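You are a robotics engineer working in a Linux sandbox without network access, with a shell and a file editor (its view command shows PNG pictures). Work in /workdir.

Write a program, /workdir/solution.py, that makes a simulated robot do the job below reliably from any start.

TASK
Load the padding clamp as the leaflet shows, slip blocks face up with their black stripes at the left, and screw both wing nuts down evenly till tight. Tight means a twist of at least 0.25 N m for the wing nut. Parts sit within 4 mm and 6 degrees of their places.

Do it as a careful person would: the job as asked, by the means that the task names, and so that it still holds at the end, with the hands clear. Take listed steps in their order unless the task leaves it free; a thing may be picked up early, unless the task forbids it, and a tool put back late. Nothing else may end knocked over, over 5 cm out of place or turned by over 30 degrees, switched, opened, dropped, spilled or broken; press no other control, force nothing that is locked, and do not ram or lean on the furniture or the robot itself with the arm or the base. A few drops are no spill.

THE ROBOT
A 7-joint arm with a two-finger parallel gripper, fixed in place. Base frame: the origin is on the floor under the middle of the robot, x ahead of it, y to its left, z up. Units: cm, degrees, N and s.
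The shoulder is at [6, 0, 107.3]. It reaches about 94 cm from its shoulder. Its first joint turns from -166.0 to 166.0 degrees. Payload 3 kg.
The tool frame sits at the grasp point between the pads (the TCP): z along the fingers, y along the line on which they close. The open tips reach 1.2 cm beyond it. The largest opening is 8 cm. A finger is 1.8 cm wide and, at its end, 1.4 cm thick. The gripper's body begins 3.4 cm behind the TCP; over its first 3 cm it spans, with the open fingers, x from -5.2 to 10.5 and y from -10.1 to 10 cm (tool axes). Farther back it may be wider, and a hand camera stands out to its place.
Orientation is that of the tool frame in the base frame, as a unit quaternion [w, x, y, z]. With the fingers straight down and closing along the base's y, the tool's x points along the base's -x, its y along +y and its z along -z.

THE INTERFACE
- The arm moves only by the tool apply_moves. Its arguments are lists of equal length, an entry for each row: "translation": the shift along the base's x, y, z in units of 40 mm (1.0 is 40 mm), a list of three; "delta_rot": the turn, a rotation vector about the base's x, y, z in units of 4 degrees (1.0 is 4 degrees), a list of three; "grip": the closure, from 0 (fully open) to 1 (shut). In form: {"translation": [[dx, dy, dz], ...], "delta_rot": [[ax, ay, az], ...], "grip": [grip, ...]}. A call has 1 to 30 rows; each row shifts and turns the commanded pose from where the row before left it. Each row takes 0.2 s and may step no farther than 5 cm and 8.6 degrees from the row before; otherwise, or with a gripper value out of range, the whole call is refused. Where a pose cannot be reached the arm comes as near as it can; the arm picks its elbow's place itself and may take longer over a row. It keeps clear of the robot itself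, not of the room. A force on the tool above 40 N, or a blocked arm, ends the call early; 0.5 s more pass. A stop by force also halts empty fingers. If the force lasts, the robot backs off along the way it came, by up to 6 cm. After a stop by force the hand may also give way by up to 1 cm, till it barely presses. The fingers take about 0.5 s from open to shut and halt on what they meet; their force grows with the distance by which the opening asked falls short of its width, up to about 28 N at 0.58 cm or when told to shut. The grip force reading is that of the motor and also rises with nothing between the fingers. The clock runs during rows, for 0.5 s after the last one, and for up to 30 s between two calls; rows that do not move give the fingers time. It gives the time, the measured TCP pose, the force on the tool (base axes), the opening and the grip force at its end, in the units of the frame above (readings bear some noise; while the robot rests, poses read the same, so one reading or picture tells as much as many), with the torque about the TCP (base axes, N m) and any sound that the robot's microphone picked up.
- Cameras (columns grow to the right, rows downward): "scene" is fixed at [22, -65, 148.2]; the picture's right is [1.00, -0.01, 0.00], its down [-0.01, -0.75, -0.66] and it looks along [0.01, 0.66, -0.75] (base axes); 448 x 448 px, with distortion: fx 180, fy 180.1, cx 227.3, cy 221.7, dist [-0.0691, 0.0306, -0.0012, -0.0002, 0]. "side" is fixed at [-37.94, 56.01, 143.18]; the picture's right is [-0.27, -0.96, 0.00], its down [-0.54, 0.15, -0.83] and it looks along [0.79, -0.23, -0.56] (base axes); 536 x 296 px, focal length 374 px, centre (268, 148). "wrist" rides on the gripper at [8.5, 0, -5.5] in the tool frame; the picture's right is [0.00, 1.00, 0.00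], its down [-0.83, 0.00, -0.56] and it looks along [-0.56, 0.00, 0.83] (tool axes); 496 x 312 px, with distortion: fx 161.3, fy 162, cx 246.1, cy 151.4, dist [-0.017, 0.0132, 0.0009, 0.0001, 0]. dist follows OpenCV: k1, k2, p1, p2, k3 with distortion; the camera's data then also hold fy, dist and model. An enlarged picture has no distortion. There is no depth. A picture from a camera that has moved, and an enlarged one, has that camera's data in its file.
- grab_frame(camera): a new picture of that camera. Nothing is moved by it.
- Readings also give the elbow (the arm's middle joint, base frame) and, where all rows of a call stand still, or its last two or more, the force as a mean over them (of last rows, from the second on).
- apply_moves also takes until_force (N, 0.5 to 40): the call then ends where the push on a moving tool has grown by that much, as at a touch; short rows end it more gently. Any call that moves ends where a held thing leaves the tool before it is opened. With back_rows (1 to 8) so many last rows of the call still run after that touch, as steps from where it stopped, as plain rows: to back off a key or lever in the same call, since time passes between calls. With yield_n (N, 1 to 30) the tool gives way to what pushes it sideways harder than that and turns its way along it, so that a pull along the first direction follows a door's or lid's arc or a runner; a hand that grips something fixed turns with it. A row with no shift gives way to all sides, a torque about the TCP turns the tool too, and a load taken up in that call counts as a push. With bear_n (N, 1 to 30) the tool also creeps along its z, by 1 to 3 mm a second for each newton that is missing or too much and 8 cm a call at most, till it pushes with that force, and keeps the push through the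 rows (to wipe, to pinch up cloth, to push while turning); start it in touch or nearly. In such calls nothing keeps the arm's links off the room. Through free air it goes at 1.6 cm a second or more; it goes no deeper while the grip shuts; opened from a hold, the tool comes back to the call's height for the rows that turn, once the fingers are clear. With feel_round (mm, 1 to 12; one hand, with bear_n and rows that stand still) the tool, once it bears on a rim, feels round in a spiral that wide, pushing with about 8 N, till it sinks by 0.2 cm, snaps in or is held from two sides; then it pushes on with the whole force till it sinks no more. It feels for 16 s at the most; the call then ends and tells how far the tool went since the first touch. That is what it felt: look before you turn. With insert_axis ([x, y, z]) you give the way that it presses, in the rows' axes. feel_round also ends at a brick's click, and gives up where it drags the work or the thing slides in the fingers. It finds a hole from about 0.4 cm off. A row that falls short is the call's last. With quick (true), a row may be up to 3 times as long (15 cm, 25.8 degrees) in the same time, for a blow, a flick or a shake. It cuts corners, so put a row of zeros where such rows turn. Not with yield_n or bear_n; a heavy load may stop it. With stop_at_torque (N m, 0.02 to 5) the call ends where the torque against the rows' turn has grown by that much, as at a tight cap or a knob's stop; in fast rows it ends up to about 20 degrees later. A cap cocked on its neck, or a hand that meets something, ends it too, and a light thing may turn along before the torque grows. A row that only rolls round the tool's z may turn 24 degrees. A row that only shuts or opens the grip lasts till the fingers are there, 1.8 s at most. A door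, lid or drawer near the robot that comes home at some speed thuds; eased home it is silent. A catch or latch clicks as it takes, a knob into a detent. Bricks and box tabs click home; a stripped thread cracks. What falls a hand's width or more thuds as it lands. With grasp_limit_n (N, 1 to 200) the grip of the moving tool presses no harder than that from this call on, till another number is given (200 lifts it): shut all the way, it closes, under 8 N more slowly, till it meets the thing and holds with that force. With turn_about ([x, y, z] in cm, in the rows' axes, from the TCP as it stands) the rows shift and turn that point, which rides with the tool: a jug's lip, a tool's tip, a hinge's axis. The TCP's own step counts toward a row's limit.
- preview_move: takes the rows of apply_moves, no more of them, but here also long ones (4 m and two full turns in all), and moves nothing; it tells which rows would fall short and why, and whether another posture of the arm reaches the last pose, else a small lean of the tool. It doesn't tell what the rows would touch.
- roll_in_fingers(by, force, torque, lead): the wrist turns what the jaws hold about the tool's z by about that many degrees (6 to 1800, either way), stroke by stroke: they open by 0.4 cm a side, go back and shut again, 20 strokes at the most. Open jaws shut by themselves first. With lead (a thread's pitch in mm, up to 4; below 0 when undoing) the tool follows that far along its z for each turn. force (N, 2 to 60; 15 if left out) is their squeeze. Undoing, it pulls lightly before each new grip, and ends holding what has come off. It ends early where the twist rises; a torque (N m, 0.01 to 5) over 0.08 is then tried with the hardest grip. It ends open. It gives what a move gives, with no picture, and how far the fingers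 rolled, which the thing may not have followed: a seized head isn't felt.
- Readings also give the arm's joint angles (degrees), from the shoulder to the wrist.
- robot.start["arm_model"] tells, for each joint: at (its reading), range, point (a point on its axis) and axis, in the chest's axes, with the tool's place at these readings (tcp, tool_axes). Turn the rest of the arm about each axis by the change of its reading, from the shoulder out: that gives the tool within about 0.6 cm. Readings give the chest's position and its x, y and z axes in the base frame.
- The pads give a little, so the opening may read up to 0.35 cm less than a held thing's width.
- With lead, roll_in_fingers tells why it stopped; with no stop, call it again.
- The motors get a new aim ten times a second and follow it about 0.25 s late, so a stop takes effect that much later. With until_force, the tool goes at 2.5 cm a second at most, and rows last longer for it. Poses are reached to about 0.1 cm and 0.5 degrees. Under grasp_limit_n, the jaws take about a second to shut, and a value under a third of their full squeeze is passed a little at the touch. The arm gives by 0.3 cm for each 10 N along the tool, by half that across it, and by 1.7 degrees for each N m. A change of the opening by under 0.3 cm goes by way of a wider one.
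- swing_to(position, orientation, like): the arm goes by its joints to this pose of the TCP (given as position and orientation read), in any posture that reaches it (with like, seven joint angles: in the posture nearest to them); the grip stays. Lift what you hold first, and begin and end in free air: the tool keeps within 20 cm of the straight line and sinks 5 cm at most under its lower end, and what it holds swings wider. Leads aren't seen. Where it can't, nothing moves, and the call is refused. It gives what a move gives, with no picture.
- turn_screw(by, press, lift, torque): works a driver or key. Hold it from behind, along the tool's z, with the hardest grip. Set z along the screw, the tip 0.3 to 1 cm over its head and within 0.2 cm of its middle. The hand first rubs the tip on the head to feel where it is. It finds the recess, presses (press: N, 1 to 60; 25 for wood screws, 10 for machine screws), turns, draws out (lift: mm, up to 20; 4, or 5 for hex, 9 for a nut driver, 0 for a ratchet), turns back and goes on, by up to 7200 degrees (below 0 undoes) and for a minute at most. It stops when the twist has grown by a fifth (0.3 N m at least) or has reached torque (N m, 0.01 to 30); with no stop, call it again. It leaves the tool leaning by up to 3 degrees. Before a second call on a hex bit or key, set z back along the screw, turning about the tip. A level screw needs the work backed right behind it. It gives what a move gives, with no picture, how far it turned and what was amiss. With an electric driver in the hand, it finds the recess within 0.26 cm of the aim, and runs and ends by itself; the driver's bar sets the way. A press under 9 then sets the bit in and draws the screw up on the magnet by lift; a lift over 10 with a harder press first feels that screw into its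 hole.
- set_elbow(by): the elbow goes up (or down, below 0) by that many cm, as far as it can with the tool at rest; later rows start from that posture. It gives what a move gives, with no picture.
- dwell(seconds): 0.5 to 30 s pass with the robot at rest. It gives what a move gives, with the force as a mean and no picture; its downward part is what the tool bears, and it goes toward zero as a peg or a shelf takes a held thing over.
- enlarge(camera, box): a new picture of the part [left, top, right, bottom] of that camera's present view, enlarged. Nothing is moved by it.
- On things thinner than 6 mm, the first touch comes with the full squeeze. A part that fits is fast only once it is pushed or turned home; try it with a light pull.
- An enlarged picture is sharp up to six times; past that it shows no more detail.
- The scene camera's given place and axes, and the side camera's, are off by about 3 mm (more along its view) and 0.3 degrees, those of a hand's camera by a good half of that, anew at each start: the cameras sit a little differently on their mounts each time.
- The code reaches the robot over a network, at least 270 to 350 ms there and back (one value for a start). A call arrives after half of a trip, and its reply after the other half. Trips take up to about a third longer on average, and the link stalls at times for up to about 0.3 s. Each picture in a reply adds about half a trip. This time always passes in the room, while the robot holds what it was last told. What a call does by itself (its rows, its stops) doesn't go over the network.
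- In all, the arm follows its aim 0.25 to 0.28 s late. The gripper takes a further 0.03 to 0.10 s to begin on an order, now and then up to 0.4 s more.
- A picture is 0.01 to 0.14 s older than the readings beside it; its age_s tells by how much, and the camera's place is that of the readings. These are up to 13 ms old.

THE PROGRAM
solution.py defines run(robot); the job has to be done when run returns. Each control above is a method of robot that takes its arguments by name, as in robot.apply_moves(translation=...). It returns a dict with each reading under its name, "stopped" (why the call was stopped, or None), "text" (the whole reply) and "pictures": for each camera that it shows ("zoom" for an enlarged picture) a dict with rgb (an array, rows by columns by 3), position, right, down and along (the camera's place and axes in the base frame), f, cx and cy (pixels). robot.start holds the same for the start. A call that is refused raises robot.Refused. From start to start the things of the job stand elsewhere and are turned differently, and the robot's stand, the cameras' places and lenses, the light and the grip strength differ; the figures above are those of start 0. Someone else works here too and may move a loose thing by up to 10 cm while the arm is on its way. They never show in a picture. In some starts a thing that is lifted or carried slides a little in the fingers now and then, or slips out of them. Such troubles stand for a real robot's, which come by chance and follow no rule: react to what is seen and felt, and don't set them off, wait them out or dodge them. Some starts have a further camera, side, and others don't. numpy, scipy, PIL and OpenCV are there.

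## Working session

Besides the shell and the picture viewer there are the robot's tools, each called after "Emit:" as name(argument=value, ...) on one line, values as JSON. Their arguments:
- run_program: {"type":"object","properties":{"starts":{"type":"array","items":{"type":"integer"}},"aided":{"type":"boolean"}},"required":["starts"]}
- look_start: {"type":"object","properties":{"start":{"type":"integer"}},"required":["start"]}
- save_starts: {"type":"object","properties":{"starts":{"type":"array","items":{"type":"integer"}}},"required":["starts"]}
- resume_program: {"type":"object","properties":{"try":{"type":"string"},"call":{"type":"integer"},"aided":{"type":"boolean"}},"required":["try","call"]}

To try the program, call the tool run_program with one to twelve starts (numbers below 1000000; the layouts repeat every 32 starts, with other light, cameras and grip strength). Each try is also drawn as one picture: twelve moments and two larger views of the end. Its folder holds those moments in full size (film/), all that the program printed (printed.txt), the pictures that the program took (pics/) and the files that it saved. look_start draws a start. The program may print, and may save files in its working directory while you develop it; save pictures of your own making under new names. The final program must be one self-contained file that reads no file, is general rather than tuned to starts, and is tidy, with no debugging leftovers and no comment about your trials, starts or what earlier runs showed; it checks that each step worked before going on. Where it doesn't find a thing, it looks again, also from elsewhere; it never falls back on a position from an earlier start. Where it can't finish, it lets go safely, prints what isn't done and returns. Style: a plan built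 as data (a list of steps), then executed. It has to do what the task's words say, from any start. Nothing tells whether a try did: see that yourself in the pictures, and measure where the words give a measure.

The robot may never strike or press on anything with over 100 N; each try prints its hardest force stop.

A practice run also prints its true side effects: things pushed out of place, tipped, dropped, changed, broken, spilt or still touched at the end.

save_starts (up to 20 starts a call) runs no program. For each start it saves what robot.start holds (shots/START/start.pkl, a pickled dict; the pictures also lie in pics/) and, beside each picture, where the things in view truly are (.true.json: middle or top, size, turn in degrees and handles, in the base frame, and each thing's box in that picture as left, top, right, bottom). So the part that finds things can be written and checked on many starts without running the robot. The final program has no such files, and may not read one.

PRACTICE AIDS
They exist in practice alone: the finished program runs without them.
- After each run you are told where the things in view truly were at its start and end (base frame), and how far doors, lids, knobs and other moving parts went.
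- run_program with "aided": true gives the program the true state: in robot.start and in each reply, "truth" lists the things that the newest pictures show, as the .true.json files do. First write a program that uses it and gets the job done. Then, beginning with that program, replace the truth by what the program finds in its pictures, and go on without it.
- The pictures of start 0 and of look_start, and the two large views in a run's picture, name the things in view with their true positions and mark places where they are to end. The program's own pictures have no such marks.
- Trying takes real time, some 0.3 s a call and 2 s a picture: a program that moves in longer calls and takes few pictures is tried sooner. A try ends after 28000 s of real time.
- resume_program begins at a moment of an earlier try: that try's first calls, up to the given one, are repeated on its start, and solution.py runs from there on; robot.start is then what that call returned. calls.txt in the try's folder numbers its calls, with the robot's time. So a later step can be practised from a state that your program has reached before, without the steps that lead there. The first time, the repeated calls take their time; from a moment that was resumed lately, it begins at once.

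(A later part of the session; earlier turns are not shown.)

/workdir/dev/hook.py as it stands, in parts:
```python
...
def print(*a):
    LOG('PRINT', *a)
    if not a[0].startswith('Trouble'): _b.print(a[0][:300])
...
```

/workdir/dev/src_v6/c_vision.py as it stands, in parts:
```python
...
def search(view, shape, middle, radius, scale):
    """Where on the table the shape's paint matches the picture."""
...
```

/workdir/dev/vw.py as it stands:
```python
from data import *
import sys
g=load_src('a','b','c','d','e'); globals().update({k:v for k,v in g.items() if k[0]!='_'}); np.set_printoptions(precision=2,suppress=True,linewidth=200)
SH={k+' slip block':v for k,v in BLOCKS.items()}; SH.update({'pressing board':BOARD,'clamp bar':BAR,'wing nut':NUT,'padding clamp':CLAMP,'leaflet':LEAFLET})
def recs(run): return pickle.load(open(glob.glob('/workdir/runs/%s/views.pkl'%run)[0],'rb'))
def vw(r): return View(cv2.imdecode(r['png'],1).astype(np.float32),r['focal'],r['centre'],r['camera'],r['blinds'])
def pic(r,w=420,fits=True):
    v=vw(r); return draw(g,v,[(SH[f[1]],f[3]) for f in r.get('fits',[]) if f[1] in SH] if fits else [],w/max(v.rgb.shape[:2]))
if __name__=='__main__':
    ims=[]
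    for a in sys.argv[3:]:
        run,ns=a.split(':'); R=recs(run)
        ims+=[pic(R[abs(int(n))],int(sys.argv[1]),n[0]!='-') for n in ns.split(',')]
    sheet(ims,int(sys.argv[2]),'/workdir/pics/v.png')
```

View /workdir/runs/073_start91/film.png

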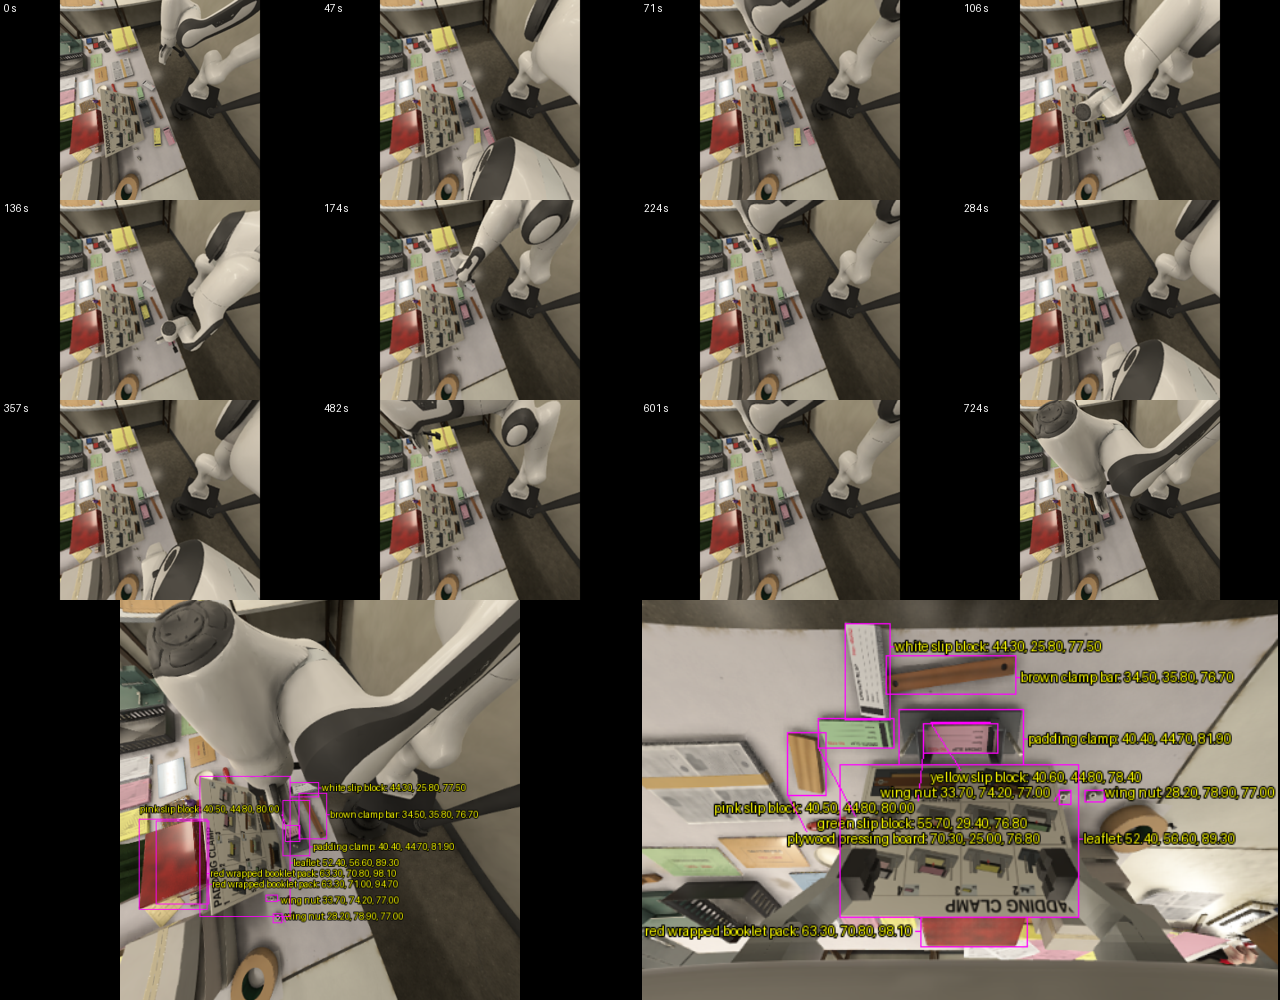

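```bash
cd /workdir && awk '/held thing left/{f=1} f' runs/073_start91/log.txt | head -60 | cut -c1-220; cat dev/data.py; cat dev/ed.py
```

```text
   #82 stopped in row 16: the held thing left the tool; the commanded pose is  [-0.1, 0.3, 0.9]
! insert #82 stopped in row 16: the held thing left the tool; the commanded pose is now the measured one
PRINT Trouble: stopped in row 16: the held thing left the tool; the commanded pose is now the measured one
  fit recover/follow_clamp v31 padding clamp q 0.79 [-0.01  0.02 -0.    0.06  0.    0.  ] d [-0.01  0.02 -0.    0.06  0.    0.  ] err [ 0.02  0.04 -0.  ] 0.2 tilt 0
recover #88 t196 [-0.2  -5.51 37.59 89.87 -0.02 -0.26] w 7.99 j3 0.5 ([0.0, -0.2, 0.1], 0.0)
  fit confirm/fit_slab v32 white slip block q 0.96 [-0.01  0.07  3.27 -0.07 -0.06  0.25] d [-0.01  0.07 -1.53 -0.07 -0.06  0.25] err [-16.07  10.73   2.57] 95.1 tilt 17
  fit <genexpr>/fit_slab v33 white slip block q 0.12 [ -56.74    6.91   -0.   -173.8     0.     -0.  ] d [ -11.54   -0.49   -0.   -173.8     0.     -0.  ] err [-72.8   17.58  -0.7 ] -78.6 tilt 17
  fit <genexpr>/fit_slab v33 white slip block q 0.11 [ -56.77  -13.36   -0.   -173.13    0.     -0.  ] d [ -11.57   -0.76   -0.   -173.13    0.     -0.  ] err [-72.83  -2.69  -0.7 ] -78.0 tilt 17
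  fit <genexpr>/fit_slab v33 white slip block q 0.11 [ -56.77   11.21   -0.   -173.98    0.     -0.  ] d [ -11.57   -0.19   -0.   -173.98    0.     -0.  ] err [-72.83  21.88  -0.7 ] -78.8 tilt 17
  fit <genexpr>/fit_slab v33 white slip block q 0.07 [-44.97  -6.54  -0.    -0.11   0.     0.  ] d [ 0.23  0.06 -0.   -0.11  0.    0.  ] err [-61.03   4.13  -0.7 ] 95.1 tilt 17
  fit <genexpr>/fit_slab v33 white slip block q 0.11 [ -56.75    0.23   -0.   -173.65    0.     -0.  ] d [ -11.61    0.04   -0.   -179.65    0.     -0.  ] err [-72.81  10.9   -0.7 ] -78.5 tilt 17
  fit <genexpr>/fit_slab v33 white slip block q 0.15 [-35.61  19.    -0.   113.49  -0.    -0.  ] d [-11.26  -0.7   -0.   179.49  -0.    -0.  ] err [-51.67  29.67  -0.7 ] -151.3 tilt 17
  fit <genexpr>/fit_slab v33 white slip block q 0.08 [-56.79  -1.79  -0.   173.58   0.    -0.  ] d [-11.59   0.01  -0.   173.58   0.    -0.  ] err [-72.85   8.88  -0.7 ] -91.3 tilt 17
  fit <genexpr>/fit_slab v33 white slip block q 0.15 [-31.96  20.47  -0.    94.42   0.    -0.  ] d [ -12.38    0.35   -0.   -169.58    0.     -0.  ] err [-48.02  31.14  -0.7 ] -170.4 tilt 17
  fit <genexpr>/fit_slab v33 green slip block q 0.17 [-34.81  20.04   0.   101.4   -0.     0.  ] d [-11.86  -0.76   0.   179.4   -0.     0.  ] err [-56.41  20.12  -0.  ] 102.6 tilt 0
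  fit <genexpr>/fit_slab v33 green slip block q 0.17 [-27.9   10.23  -0.   -48.87  -0.     0.  ] d [ 0.58  0.69 -0.   -0.87 -0.    0.  ] err [-49.5   10.31  -0.  ] -47.7 tilt 0
  fit <genexpr>/fit_slab v33 green slip block q 0.11 [ -56.74    0.25   -0.   -173.87    0.     -0.  ] d [ -11.54   -0.35   -0.   -173.87    0.     -0.  ] err [-78.35   0.33  -0.  ] -172.7 tilt 0
  fit <genexpr>/fit_slab v33 green slip block q 0.15 [-33.42  20.01   0.    76.69  -0.     0.  ] d [-11.44  -1.02   0.   178.69  -0.     0.  ] err [-55.03  20.08  -0.  ] 77.8 tilt 0
  fit <genexpr>/fit_slab v33 green slip block q 0.11 [-45.    11.83  -0.     0.27  -0.    -0.  ] d [ 0.2   0.03 -0.    0.27 -0.   -0.  ] err [-66.6   11.91  -0.  ] 1.4 tilt 0
  fit <genexpr>/fit_slab v33 green slip block q 0.12 [ -56.74    6.91   -0.   -173.8     0.     -0.  ] d [ -11.54   -0.49   -0.   -173.8     0.     -0.  ] err [-78.34   6.99  -0.  ] -172.6 tilt 0
  fit <genexpr>/fit_slab v33 green slip block q 0.07 [-44.97  -6.54  -0.    -0.11   0.     0.  ] d [ 0.23  0.06 -0.   -0.11  0.    0.  ] err [-66.58  -6.46  -0.  ] 1.1 tilt 0
  fit <genexpr>/fit_slab v33 green slip block q 0.07 [ -57.01  -10.78   -0.   -179.86   -0.     -0.  ] d [ -11.81    0.22   -0.   -179.86   -0.     -0.  ] err [-78.62 -10.7   -0.  ] -178.7 tilt 0
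  fit <genexpr>/fit_slab v33 pressing board q 0.44 [-45.14  21.21  -0.    12.78  -0.    -0.  ] d [-0.38 -0.08 -0.   -5.22 -0.   -0.  ] err [-80.2   14.11  -0.  ] -62.1 tilt 0
  fit <genexpr>/fit_slab v33 pressing board q 0.04 [ -8.95 -11.35  -0.    -6.98   0.     0.  ] d [-1.75  0.05 -0.   -6.98  0.    0.  ] err [-44.01 -18.45  -0.  ] -81.8 tilt 0
  fit <genexpr>/fit_slab v33 pressing board q 0.08 [-15.79 -19.64  -0.    -0.22   0.    -0.  ] d [-3.39  0.16 -0.   -0.22  0.   -0.  ] err [-50.84 -26.74  -0.  ] -75.1 tilt 0
  fit <genexpr>/fit_slab v33 pressing board q 0.44 [-49.66  23.24   0.   123.7    0.    -0.  ] d [ 1.05  0.21  0.   -8.3   0.   -0.  ] err [-84.72  16.15  -0.  ] 48.9 tilt 0
  fit <genexpr>/fit_slab v33 pressing board q 0.10 [-10.1  -19.71  -0.    -0.65  -0.    -0.  ] d [-0.9   0.09 -0.   -0.65 -0.   -0.  ] err [-45.16 -26.8   -0.  ] -75.5 tilt 0
  fit <genexpr>/fit_slab v33 pressing board q 0.16 [-39.93 -19.63  -0.     0.11  -0.    -0.  ] d [ 0.47 -0.23 -0.    0.11 -0.   -0.  ] err [-74.99 -26.73  -0.  ] -74.7 tilt 0
  fit <genexpr>/fit_slab v33 pressing board q 0.14 [-16.4  -19.64  -0.    -0.18   0.    -0.  ] d [-0.8   0.16 -0.   -0.18  0.   -0.  ] err [-51.46 -26.74  -0.  ] -75.0 tilt 0
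  fit <genexpr>/fit_slab v33 pressing board q 0.38 [-42.02  22.09  -0.    46.03   0.    -0.  ] d [-0.75 -0.52 -0.   -7.97  0.   -0.  ] err [-77.08  15.    -0.  ] -28.8 tilt 0
  fit <genexpr>/fit_slab v33 clamp bar q 0.25 [-50.14  -1.17   0.    90.14  -0.    -0.  ] d [ 0.63 -1.06  0.    0.14 -0.   -0.  ] err [-52.2    9.32  -0.  ] 83.3 tilt 0
  fit <genexpr>/fit_slab v33 clamp bar q 0.24 [-50.15   4.05   0.    90.05  -0.    -0.  ] d [ 1.05 -1.05  0.    0.05 -0.   -0.  ] err [-52.2   14.54  -0.  ] 83.2 tilt 0
  fit <genexpr>/fit_slab v33 clamp bar q 0.30 [-50.15   8.68  -0.    89.95   0.    -0.  ] d [ 0.88 -1.05 -0.   -0.05  0.   -0.  ] err [-52.21  19.16  -0.  ] 83.1 tilt 0
  fit <genexpr>/fit_slab v33 clamp bar q 0.07 [-45.13 -18.34  -0.    -0.    -0.    -0.  ] d [ 0.47 -0.14 -0.   -0.   -0.   -0.  ] err [-47.19  -7.85  -0.  ] -6.8 tilt 0
  fit confirm/fit_nut v34 wing nut q 0.21 [-53.55 -16.76  -0.     0.2   -0.    -0.  ] d [  0.06  -0.43  -0.   -26.8   -0.    -0.  ] err [-20.75 -32.39   0.02] -31.6 tilt 0
  fit confirm/fit_nut v34 nut q 0.26 [-50.78 -16.06   0.   -91.34  -0.     0.  ] d [   1.1    -1.75    0.   -136.34   -0.      0.  ] err [-17.98 -31.69   0.07] 56.8 tilt 0
  fit confirm/fit_nut v34 nut q 0.30 [-50.38 -15.8   -0.   -29.34  -0.    -0.  ] d [  2.19   0.34  -0.   -20.34  -0.    -0.  ] err [-17.58 -31.43   0.02] 118.8 tilt 0
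  fit confirm/fit_nut v34 nut q 0.23 [-50.34 -16.08   0.    81.59  -0.    -0.  ] d [ 3.38 -0.82  0.   72.59 -0.   -0.  ] err [-17.54 -31.71   0.02] -130.2 tilt 0
  fit confirm/fit_nut v35 wing nut q 0.86 [-32.88  15.68  -0.    32.76   0.    -0.  ] d [-0.05  0.1  -0.   14.76  0.   -0.  ] err [-0.08  0.05  0.02] 0.9 tilt 0
  fit confirm/fit_nut v36 wing nut q 0.25 [-51.2  -14.55  -0.    97.79   0.    -0.  ] d [-0.15  0.03 -0.   -1.21  0.   -0.  ] err [-18.4  -30.18   0.02] 65.9 tilt 0
  fit confirm/fit_nut v36 nut q 0.27 [ -50.05  -14.92    0.   -103.68   -0.      0.  ] d [   2.43   -1.46    0.   -148.68   -0.      0.  ] err [-17.25 -30.55   0.07] 44.5 tilt 0
  fit confirm/fit_nut v36 nut q 0.28 [-50.35 -15.82   0.   -28.28  -0.    -0.  ] d [  2.23   0.33   0.   -19.28  -0.    -0.  ] err [-17.55 -31.45   0.02] 119.9 tilt 0
  fit confirm/fit_nut v36 nut q 0.25 [-50.34 -16.06   0.    81.69  -0.    -0.  ] d [ 2.39 -0.64  0.   72.69 -0.   -0.  ] err [-17.54 -31.69   0.02] -130.2 tilt 0
  fit confirm/fit_nut v37 wing nut q 0.31 [ -9.55 -12.42  -0.   129.45  -0.     0.  ] d [-1.21 -0.86 -0.   57.45 -0.    0.  ] err [ 16.03 -28.59   0.02] 59.6 tilt 0
  fit confirm/fit_nut v37 nut q 0.25 [ -8.08 -12.13  -0.   -25.24   0.    -0.  ] d [ 1.68 -0.5  -0.   37.76  0.   -0.  ] err [ 17.51 -28.3    0.07] -95.1 tilt 0
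  fit confirm/fit_nut v37 nut q 0.41 [  -8.96  -11.42   -0.   -170.31   -0.     -0.  ] d [ -0.92   0.97  -0.   -98.31  -0.    -0.  ] err [ 16.63 -27.6    0.02] 119.9 tilt 0
  fit confirm/fit_nut v37 nut q 0.37 [ -8.84 -12.12  -0.     1.54  -0.    -0.  ] d [  -0.56    0.92   -0.   -178.46   -0.     -0.  ] err [ 16.74 -28.3    0.02] -68.3 tilt 0
  fit confirm/fit_nut v38 wing nut q 0.91 [-25.67  16.15  -0.    69.87   0.     0.  ] d [ 0.09 -0.11 -0.   42.87  0.    0.  ] err [-0.09 -0.03  0.02] 0.0 tilt 0
  fit <genexpr>/fit_slab v39 white slip block q 0.29 [49.21  6.26 -0.   90.38  0.   -0.  ] d [-11.32  -0.    -0.   174.38   0.    -0.  ] err [33.15 16.93 -0.7 ] -174.5 tilt 17
  fit <genexpr>/fit_slab v39 white slip block q 0.20 [53.76  6.35 -0.   92.08  0.    0.  ] d [ -11.35    0.16   -0.   -177.92    0.      0.  ] err [37.7  17.02 -0.7 ] -172.8 tilt 17
  fit <genexpr>/fit_slab v39 white slip block q 0.29 [49.08  6.24 -0.   88.87  0.   -0.  ] d [ -11.38    0.69   -0.   -175.13    0.     -0.  ] err [33.02 16.91 -0.7 ] -176.0 tilt 17
  fit <genexpr>/fit_slab v39 white slip block q 0.26 [  39.31   19.13    0.   -178.41   -0.      0.  ] d [-0.21 -0.91  0.   -4.41 -0.    0.  ] err [23.25 29.8  -0.7 ] -83.2 tilt 17
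  fit <genexpr>/fit_slab v39 white slip block q 0.37 [24.   26.47  0.   89.63  0.   -0.  ] d [-11.47  -0.4    0.   179.63   0.    -0.  ] err [ 7.94 37.14 -0.7 ] -175.2 tilt 17
  fit <genexpr>/fit_slab v39 white slip block q 0.26 [ 13.77  -9.29   0.   174.69  -0.    -0.  ] d [ -11.54    0.51    0.   -179.31   -0.     -0.  ] err [-2.29  1.38 -0.7 ] -90.2 tilt 17
  fit <genexpr>/fit_slab v39 white slip block q 0.35 [  39.29   19.81   -0.   -176.47    0.     -0.  ] d [ -11.51    1.21   -0.   -176.47    0.     -0.  ] err [23.23 30.48 -0.7 ] -81.3 tilt 17
  fit <genexpr>/fit_slab v39 white slip block q 0.36 [51.46  4.3   0.    2.18 -0.   -0.  ] d [ 0.26 -0.7   0.    2.18 -0.   -0.  ] err [35.4  14.97 -0.7 ] 97.3 tilt 17
  fit <genexpr>/fit_slab v39 green slip block q 0.79 [21.51 -0.1  -0.   -1.49 -0.    0.  ] d [-0.09  0.1  -0.   -1.49 -0.    0.  ] err [-0.09 -0.02 -0.  ] -0.3 tilt 0
  fit confirm/fit_slab v40 green slip block q 0.85 [21.53 -0.12  0.   -1.52  0.    0.  ] d [ 0.02 -0.03  0.   -0.03  0.    0.  ] err [-0.07 -0.04 -0.  ] -0.4 tilt 0
  fit <genexpr>/fit_slab v39 pressing board q 0.98 [34.95  7.07  0.   74.72 -0.    0.  ] d [ 0.49  0.    0.    2.72 -0.    0.  ] err [-0.11 -0.03 -0.  ] -0.1 tilt 0
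  fit confirm/fit_slab v41 pressing board q 0.96 [34.96  7.04  0.   74.81 -0.    0.  ] d [-0.02 -0.01  0.    0.1  -0.    0.  ] err [-0.1  -0.05 -0.  ] -0.0 tilt 0
import pickle,glob,re,cv2,numpy as np
def load_src(*names):
    g={}
    for f in sorted(glob.glob('/workdir/src/*.py')):
        if not names or any(f.split('/')[-1].startswith(n) for n in names): exec(compile(open(f).read(),f,'exec'),g)
    return g
def sets():
    out={}
    for f in sorted(glob.glob('/workdir/runs/0[12][0189]_*/rec.pkl')): out[int(re.search(r'start(\d+)',f)[1])]=f
    return dict(sorted(out.items()))
def load(s):
    d=pickle.load(open(sets()[s],'rb'))
    for r in d['rec']: r['cam']['rgb']=cv2.imdecode(r['cam']['png'],1)
    return d
def camT(c):
    T=np.eye(4); T[:3,:]=np.c_[c['right'],c['down'],c['along'],c['position']]; return T
def sheet(ims,cols,out):
    h=max(i.shape[0] for i in ims);w=max(i.shape[1] for i in ims)
    ims=[np.pad(np.clip(i,0,255).astype(np.uint8),((0,h-i.shape[0]),(0,w-i.shape[1]),(0,0))) for i in ims]
    while len(ims)%cols: ims.append(ims[0]*0)
    cv2.imwrite(out,np.vstack([np.hstack(ims[i:i+cols]) for i in range(0,len(ims),cols)])[...,::-1])
NOM=np.array([[0,.8267,.5626,-8.5],[1,0,0,0],[0,.5626,-.8267,5.5],[0,0,0,1]])
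def mkview(g,r,B,mount=np.eye(4),extra=None):
    c=r['cam']; w=r['width']/2; Bi=np.linalg.inv(B)
    bl=Bi@r['hand']@g['boxes']((2.3,10.3,(3.2,11)),*[b for s in(-1,1) for b in((1.05,(s*(w-.15),s*(w+1.55)),1.35),(1.2,(s*(w+.2),s*(w+2.7)),(1,3.4)))])
    if extra is not None: bl=np.concatenate([bl,extra])
    return g['View'](c['rgb'].astype(np.float32),c['f'],np.array([c['cx'],c['cy']])-.5,Bi@r['hand']@NOM@mount,bl)
def draw(g,v,items,sc=2):
    im=cv2.resize(np.clip(v.rgb,0,255).astype(np.uint8),None,fx=sc,fy=sc,interpolation=cv2.INTER_CUBIC)
    for shape,T in items:
        try: P,A,o,t,px=g['trace'](v,shape,T,0)
        except Exception: continue
        for p,ok in zip(v.pixels(P),(abs(o)<1.2*px)&(t>.3)): cv2.circle(im,tuple(np.round((p+.5)*sc-.5).astype(int).tolist()),1,(0,255,0) if ok else (255,0,0),-1)
    return im[::-1,::-1]
def exactB(B):
    B=B.copy(); k=5/2**.5
    if abs(B[0,0]-.7071)<.01:
        for i,o in enumerate((33.375,30.547)): B[i,3]=o+k*round((B[i,3]-o)/k)
    return B
def sub(p, a, b):
    p='/workdir/src/'+p; s=open(p).read(); assert s.count(a)==1,(p,a,s.count(a)); open(p,'w').write(s.replace(a,b))
def between(p, a, b, new):
    p='/workdir/src/'+p; s=open(p).read(); i=s.index(a); j=s.index(b,i) if b else len(s); open(p,'w').write(s[:i]+new+s[j:])
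```

```bash
cd /workdir && awk '/held thing left/{f=1} f' runs/073_start91/log.txt | head -420 | grep -E 'white slip block|clamp bar' | awk '{print}' | python3 -c "
import sys,re
for l in sys.stdin:
    m=re.search(r'err \[\s*([-\d.]+)\s+([-\d.]+)',l)
    if m and abs(float(m[1]))+abs(float(m[2]))<8: print(l[:200].rstrip())
"; cat dev/slip.py; cat dev/snag.py
```

```text
  fit <genexpr>/fit_slab v39 white slip block q 0.26 [ 13.77  -9.29   0.   174.69  -0.    -0.  ] d [ -11.54    0.51    0.   -179.31   -0.     -0.  ] err [-2.29  1.38 -0.7 ] -90.2 tilt 17
  fit <genexpr>/fit_slab v39 clamp bar q 0.51 [ 9.22 -9.66  0.    7.13 -0.    0.  ] d [-1.56  0.3   0.    1.13 -0.    0.  ] err [ 7.16  0.83 -0.  ] 0.3 tilt 0
  fit <genexpr>/fit_slab v42 white slip block q 0.20 [ 21.83 -11.86   0.    88.9   -0.     0.  ] d [ 0.34 -0.03  0.   -1.1  -0.    0.  ] err [ 5.77 -1.19 -0.7 ] -175.9 tilt 17
  fit <genexpr>/fit_slab v42 clamp bar q 0.91 [  2.   -10.46  -0.     7.12  -0.     0.  ] d [ 0.21  0.11 -0.    1.12 -0.    0.  ] err [-0.06  0.02 -0.  ] 0.3 tilt 0
  fit confirm/fit_slab v43 clamp bar q 0.85 [  2.02 -10.5    0.     7.13   0.     0.  ] d [ 0.01 -0.03  0.    0.01  0.    0.  ] err [-0.04 -0.01 -0.  ] 0.3 tilt 0
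  fit <genexpr>/fit_slab v46 white slip block q 0.19 [ 21.41 -12.08   0.    87.46  -0.    -0.  ] d [ 0.52  0.39  0.   -2.54 -0.   -0.  ] err [ 5.35 -1.41 -0.7 ] -177.4 tilt 17
  fit <genexpr>/fit_slab v46 white slip block q 0.25 [ 14.87 -12.34   0.    85.67  -0.    -0.  ] d [ 0.66 -0.27  0.   -4.33 -0.   -0.  ] err [-1.19 -1.67 -0.7 ] -179.2 tilt 17
  fit <genexpr>/fit_slab v47 white slip block q 0.29 [  14.61  -10.31    0.   -167.26   -0.     -0.  ] d [ -11.46   -0.13    0.   -179.26   -0.     -0.  ] err [-1.45  0.36 -0.7 ] -72.1 tilt 17
  fit <genexpr>/fit_slab v56 white slip block q 0.17 [ 13.71 -10.42   0.   175.39  -0.    -0.  ] d [-11.49  -0.22   0.   175.39  -0.    -0.  ] err [-2.34  0.25 -0.7 ] -89.5 tilt 17
  fit <genexpr>/fit_slab v56 clamp bar q 0.47 [ 8.81 -9.76  0.    7.12 -0.    0.  ] d [-1.98  0.24  0.    1.12 -0.    0.  ] err [ 6.75  0.73 -0.  ] 0.3 tilt 0
  fit <genexpr>/fit_slab v59 white slip block q 0.20 [ 21.89 -11.86  -0.    89.01  -0.     0.  ] d [ 0.34 -0.09 -0.   -0.99 -0.    0.  ] err [ 5.83 -1.19 -0.7 ] -175.8 tilt 17
  fit <genexpr>/fit_slab v59 clamp bar q 0.90 [  2.04 -10.48  -0.     7.12  -0.     0.  ] d [-0.15  0.14 -0.    1.12 -0.    0.  ] err [-0.02  0.01 -0.  ] 0.3 tilt 0
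  fit confirm/fit_slab v60 clamp bar q 0.85 [  2.05 -10.5    0.     7.12   0.     0.  ] d [ 0.01 -0.02  0.   -0.    0.    0.  ] err [-0.   -0.01 -0.  ] 0.3 tilt 0
  fit <genexpr>/fit_slab v63 white slip block q 0.17 [ 21.37 -12.11   0.    87.34  -0.    -0.  ] d [ 0.49  0.03  0.   -2.66 -0.   -0.  ] err [ 5.31 -1.44 -0.7 ] -177.5 tilt 17
  fit <genexpr>/fit_slab v63 white slip block q 0.25 [ 14.83 -12.38   0.    85.78  -0.    -0.  ] d [ 0.62 -0.23  0.   -4.22 -0.   -0.  ] err [-1.23 -1.71 -0.7 ] -179.1 tilt 17
  fit <genexpr>/fit_slab v64 white slip block q 0.22 [  13.75  -10.13    0.   -174.51    0.     -0.  ] d [-12.27   0.23   0.   173.49   0.    -0.  ] err [-2.31  0.54 -0.7 ] -79.3 tilt 17
  fit <genexpr>/fit_slab v73 white slip block q 0.20 [ 13.77  -9.41   0.   179.5   -0.     0.  ] d [-11.43   0.39   0.   179.5   -0.     0.  ] err [-2.29  1.26 -0.7 ] -85.3 tilt 17
  fit <genexpr>/fit_slab v73 clamp bar q 0.50 [ 8.76 -9.67  0.    7.09 -0.    0.  ] d [-2.06 -0.06  0.    1.09 -0.    0.  ] err [ 6.7   0.82 -0.  ] 0.2 tilt 0
  fit <genexpr>/fit_slab v76 clamp bar q 0.90 [  1.98 -10.47  -0.     7.03  -0.     0.  ] d [ 0.19  0.11 -0.    1.03 -0.    0.  ] err [-0.08  0.02 -0.  ] 0.2 tilt 0
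  fit confirm/fit_slab v77 clamp bar q 0.85 [  1.98 -10.49   0.     7.05   0.     0.  ] d [ 0.   -0.03  0.    0.03  0.    0.  ] err [-0.08 -0.   -0.  ] 0.2 tilt 0
  fit <genexpr>/fit_slab v80 white slip block q 0.18 [ 21.44 -12.14   0.    87.43  -0.    -0.  ] d [ 0.46  0.36  0.   -2.57 -0.   -0.  ] err [ 5.38 -1.47 -0.7 ] -177.4 tilt 17
  fit <genexpr>/fit_slab v80 white slip block q 0.25 [ 14.92 -12.39   0.    85.7   -0.    -0.  ] d [ 0.61 -0.32  0.   -4.3  -0.   -0.  ] err [-1.14 -1.72 -0.7 ] -179.1 tilt 17
  fit <genexpr>/fit_slab v91 white slip block q 0.18 [ 13.01 -10.69  -0.   173.84  -0.    -0.  ] d [-12.19  -0.49  -0.   173.84  -0.    -0.  ] err [-3.05 -0.02 -0.7 ] -91.0 tilt 17
  fit <genexpr>/fit_slab v91 clamp bar q 0.53 [ 8.63 -9.76  0.    7.05 -0.    0.  ] d [-2.15  0.27  0.    1.05 -0.    0.  ] err [ 6.58  0.73 -0.  ] 0.2 tilt 0
  fit <genexpr>/fit_slab v94 white slip block q 0.20 [ 21.89 -11.87   0.    89.    -0.     0.  ] d [ 0.33 -0.09  0.   -1.   -0.    0.  ] err [ 5.83 -1.2  -0.7 ] -175.8 tilt 17
  fit <genexpr>/fit_slab v94 clamp bar q 0.91 [  2.04 -10.48  -0.     7.1   -0.     0.  ] d [-0.14  0.13 -0.    1.1  -0.    0.  ] err [-0.02  0.01 -0.  ] 0.3 tilt 0
  fit confirm/fit_slab v95 clamp bar q 0.85 [  2.06 -10.5    0.     7.13   0.     0.  ] d [ 0.01 -0.02  0.    0.02  0.    0.  ] err [ 0.   -0.01 -0.  ] 0.3 tilt 0
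  fit <genexpr>/fit_slab v98 white slip block q 0.19 [ 21.37 -12.14   0.    87.4   -0.    -0.  ] d [ 0.46  0.43  0.   -2.6  -0.   -0.  ] err [ 5.31 -1.47 -0.7 ] -177.4 tilt 17
  fit <genexpr>/fit_slab v98 white slip block q 0.25 [ 14.83 -12.4    0.    85.63  -0.    -0.  ] d [ 0.6  -0.23  0.   -4.37 -0.   -0.  ] err [-1.23 -1.73 -0.7 ] -179.2 tilt 17
  fit <genexpr>/fit_slab v99 white slip block q 0.27 [  14.15   -9.9     0.   -176.     -0.     -0.  ] d [-11.84   0.37   0.   172.    -0.    -0.  ] err [-1.91  0.77 -0.7 ] -80.8 tilt 17
import re,glob,sys
for f in sorted(glob.glob('/workdir/runs/%s_*/log.txt'%sys.argv[1])):
    L=open(f).read().split('\n')
    H=[(i,re.search(r'hover/confirm v\d+ (\w+).* q (\S+) \[(.*?)\]',l) or re.search(r'pick/confirm v\d+ (\w+).* q (\S+) \[(.*?)\]',l)) for i,l in enumerate(L)]; H=[(i,m) for i,m in H if m]
    s=lambda m: m[1]+' '+','.join('%.0f'%float(m[3].split()[k]) for k in (0,1,3))
    for i,l in enumerate(L):
        if l.startswith('! ') and 'left the tool' in l:
            a=[m for j,m in H if j<i]; b=[m for j,m in H if j>i]
            if a: print(f.split('/')[3],l.split()[1],re.search(r'row \d+',l)[0],s(a[-1]),'->',s(b[0]) if b else None)
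import re,glob,sys
for f in sorted(glob.glob('/workdir/runs/%s_*/log.txt'%sys.argv[1])):
    L=open(f).read().split('\n'); G=''
    for i,l in enumerate(L):
        if l.startswith('pick #'): G=re.search(r'\[(.*?)\]',l)[1].split()[4]
        if 'gauge_hold v' in l and i+3<len(L) and L[i+2].startswith('   #') and ('gauge_hold v' in L[i+3] or L[i+3].startswith('! insert')):
            print(f.split('/')[3][9:],'p'+G,re.sub(r'\s+',' ',re.search(r'v\d+ (\w+).* (q \S+ \[.*?\])',l).expand(r'\1 \2')),re.search(r'#\d+',L[i+2])[0],re.search(r'row \d+',L[i+2])[0],L[i+2][L[i+2].rindex('['):])
```

```bash
cd /workdir/dev && python vw.py 560 2 073_start91:-39,-42,-46,-47
```

```text
(no output)
```

View /workdir/pics/v.png

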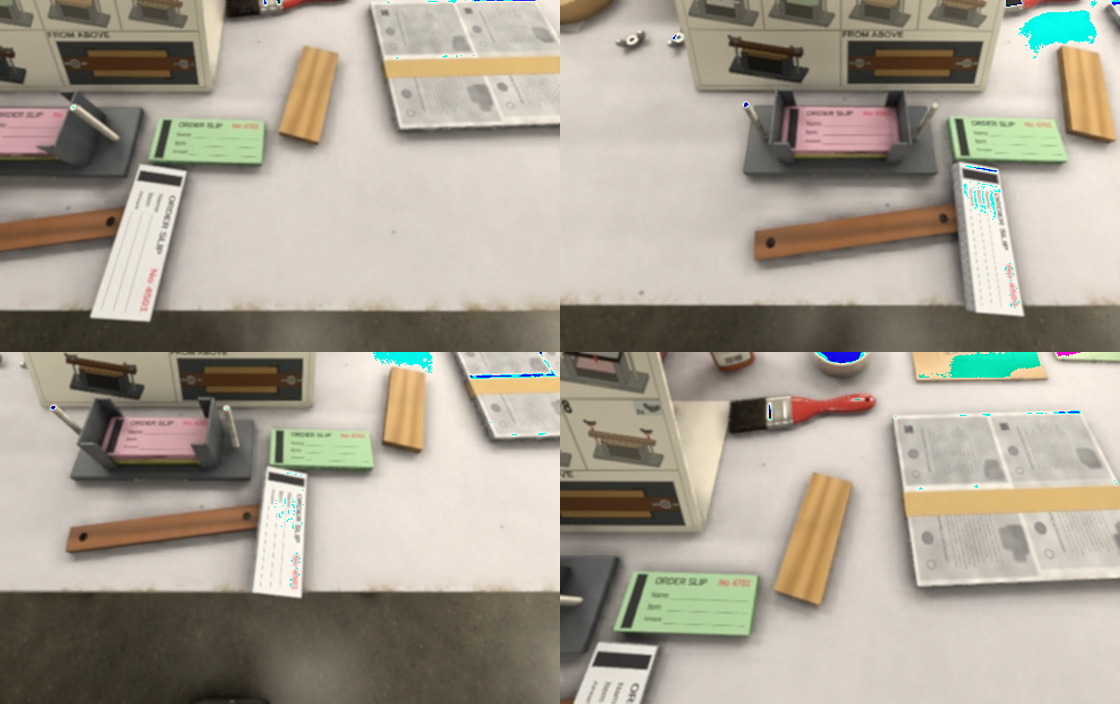

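```bash
cd /workdir && python - <<'E'
import glob,re,os
rows=[]
for d in sorted(glob.glob('runs/0[4-7]*_start*')):
    t=''
    for f in ('log.txt','printed.txt'):
        if os.path.exists(d+'/'+f): t=open(d+'/'+f).read(); break
    n=len(re.findall(r'Trouble:.*left the tool',t))
    rows.append((d[5:8],n,'Not done' in t,d))
import collections
by=collections.defaultdict(list)
for r in rows: by[r[0]].append(r)
for k,v in by.items(): print(k,len(v),'slip starts',sum(r[1]>0 for r in v),'slips',sum(r[1] for r in v),'notdone',[(r[3].split('start')[1],r[1]) for r in v if r[2]])
E
sed -n 80,84p runs/073_start91/calls.txt | cut -c1-300; python dev/slip.py '0[5-7]*' | cut -c1-120 | tail -45
```

```text
040 1 slip starts 0 slips 0 notdone []
041 12 slip starts 2 slips 2 notdone [('79', 0), ('90', 0)]
042 12 slip starts 3 slips 4 notdone []
043 1 slip starts 0 slips 0 notdone []
044 1 slip starts 0 slips 0 notdone []
045 1 slip starts 0 slips 0 notdone []
046 1 slip starts 0 slips 0 notdone []
047 12 slip starts 1 slips 1 notdone []
048 10 slip starts 5 slips 10 notdone [('19474', 1)]
049 1 slip starts 0 slips 0 notdone []
050 1 slip starts 0 slips 0 notdone []
051 1 slip starts 1 slips 2 notdone []
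052 1 slip starts 1 slips 3 notdone []
053 1 slip starts 1 slips 4 notdone []
054 1 slip starts 1 slips 1 notdone []
055 12 slip starts 0 slips 0 notdone []
056 1 slip starts 0 slips 0 notdone []
057 12 slip starts 2 slips 3 notdone [('70273', 0)]
068 10 slip starts 4 slips 4 notdone []
069 12 slip starts 3 slips 5 notdone []
070 1 slip starts 0 slips 0 notdone []
071 12 slip starts 3 slips 7 notdone [('86673', 0)]
072 1 slip starts 0 slips 0 notdone []
073 8 slip starts 3 slips 3 notdone [('91', 1)]
80 181.5 s apply_moves
81 182.9 s apply_moves
82 187.1 s apply_moves
83 188.3 s apply_moves
84 189.9 s apply_moves
```

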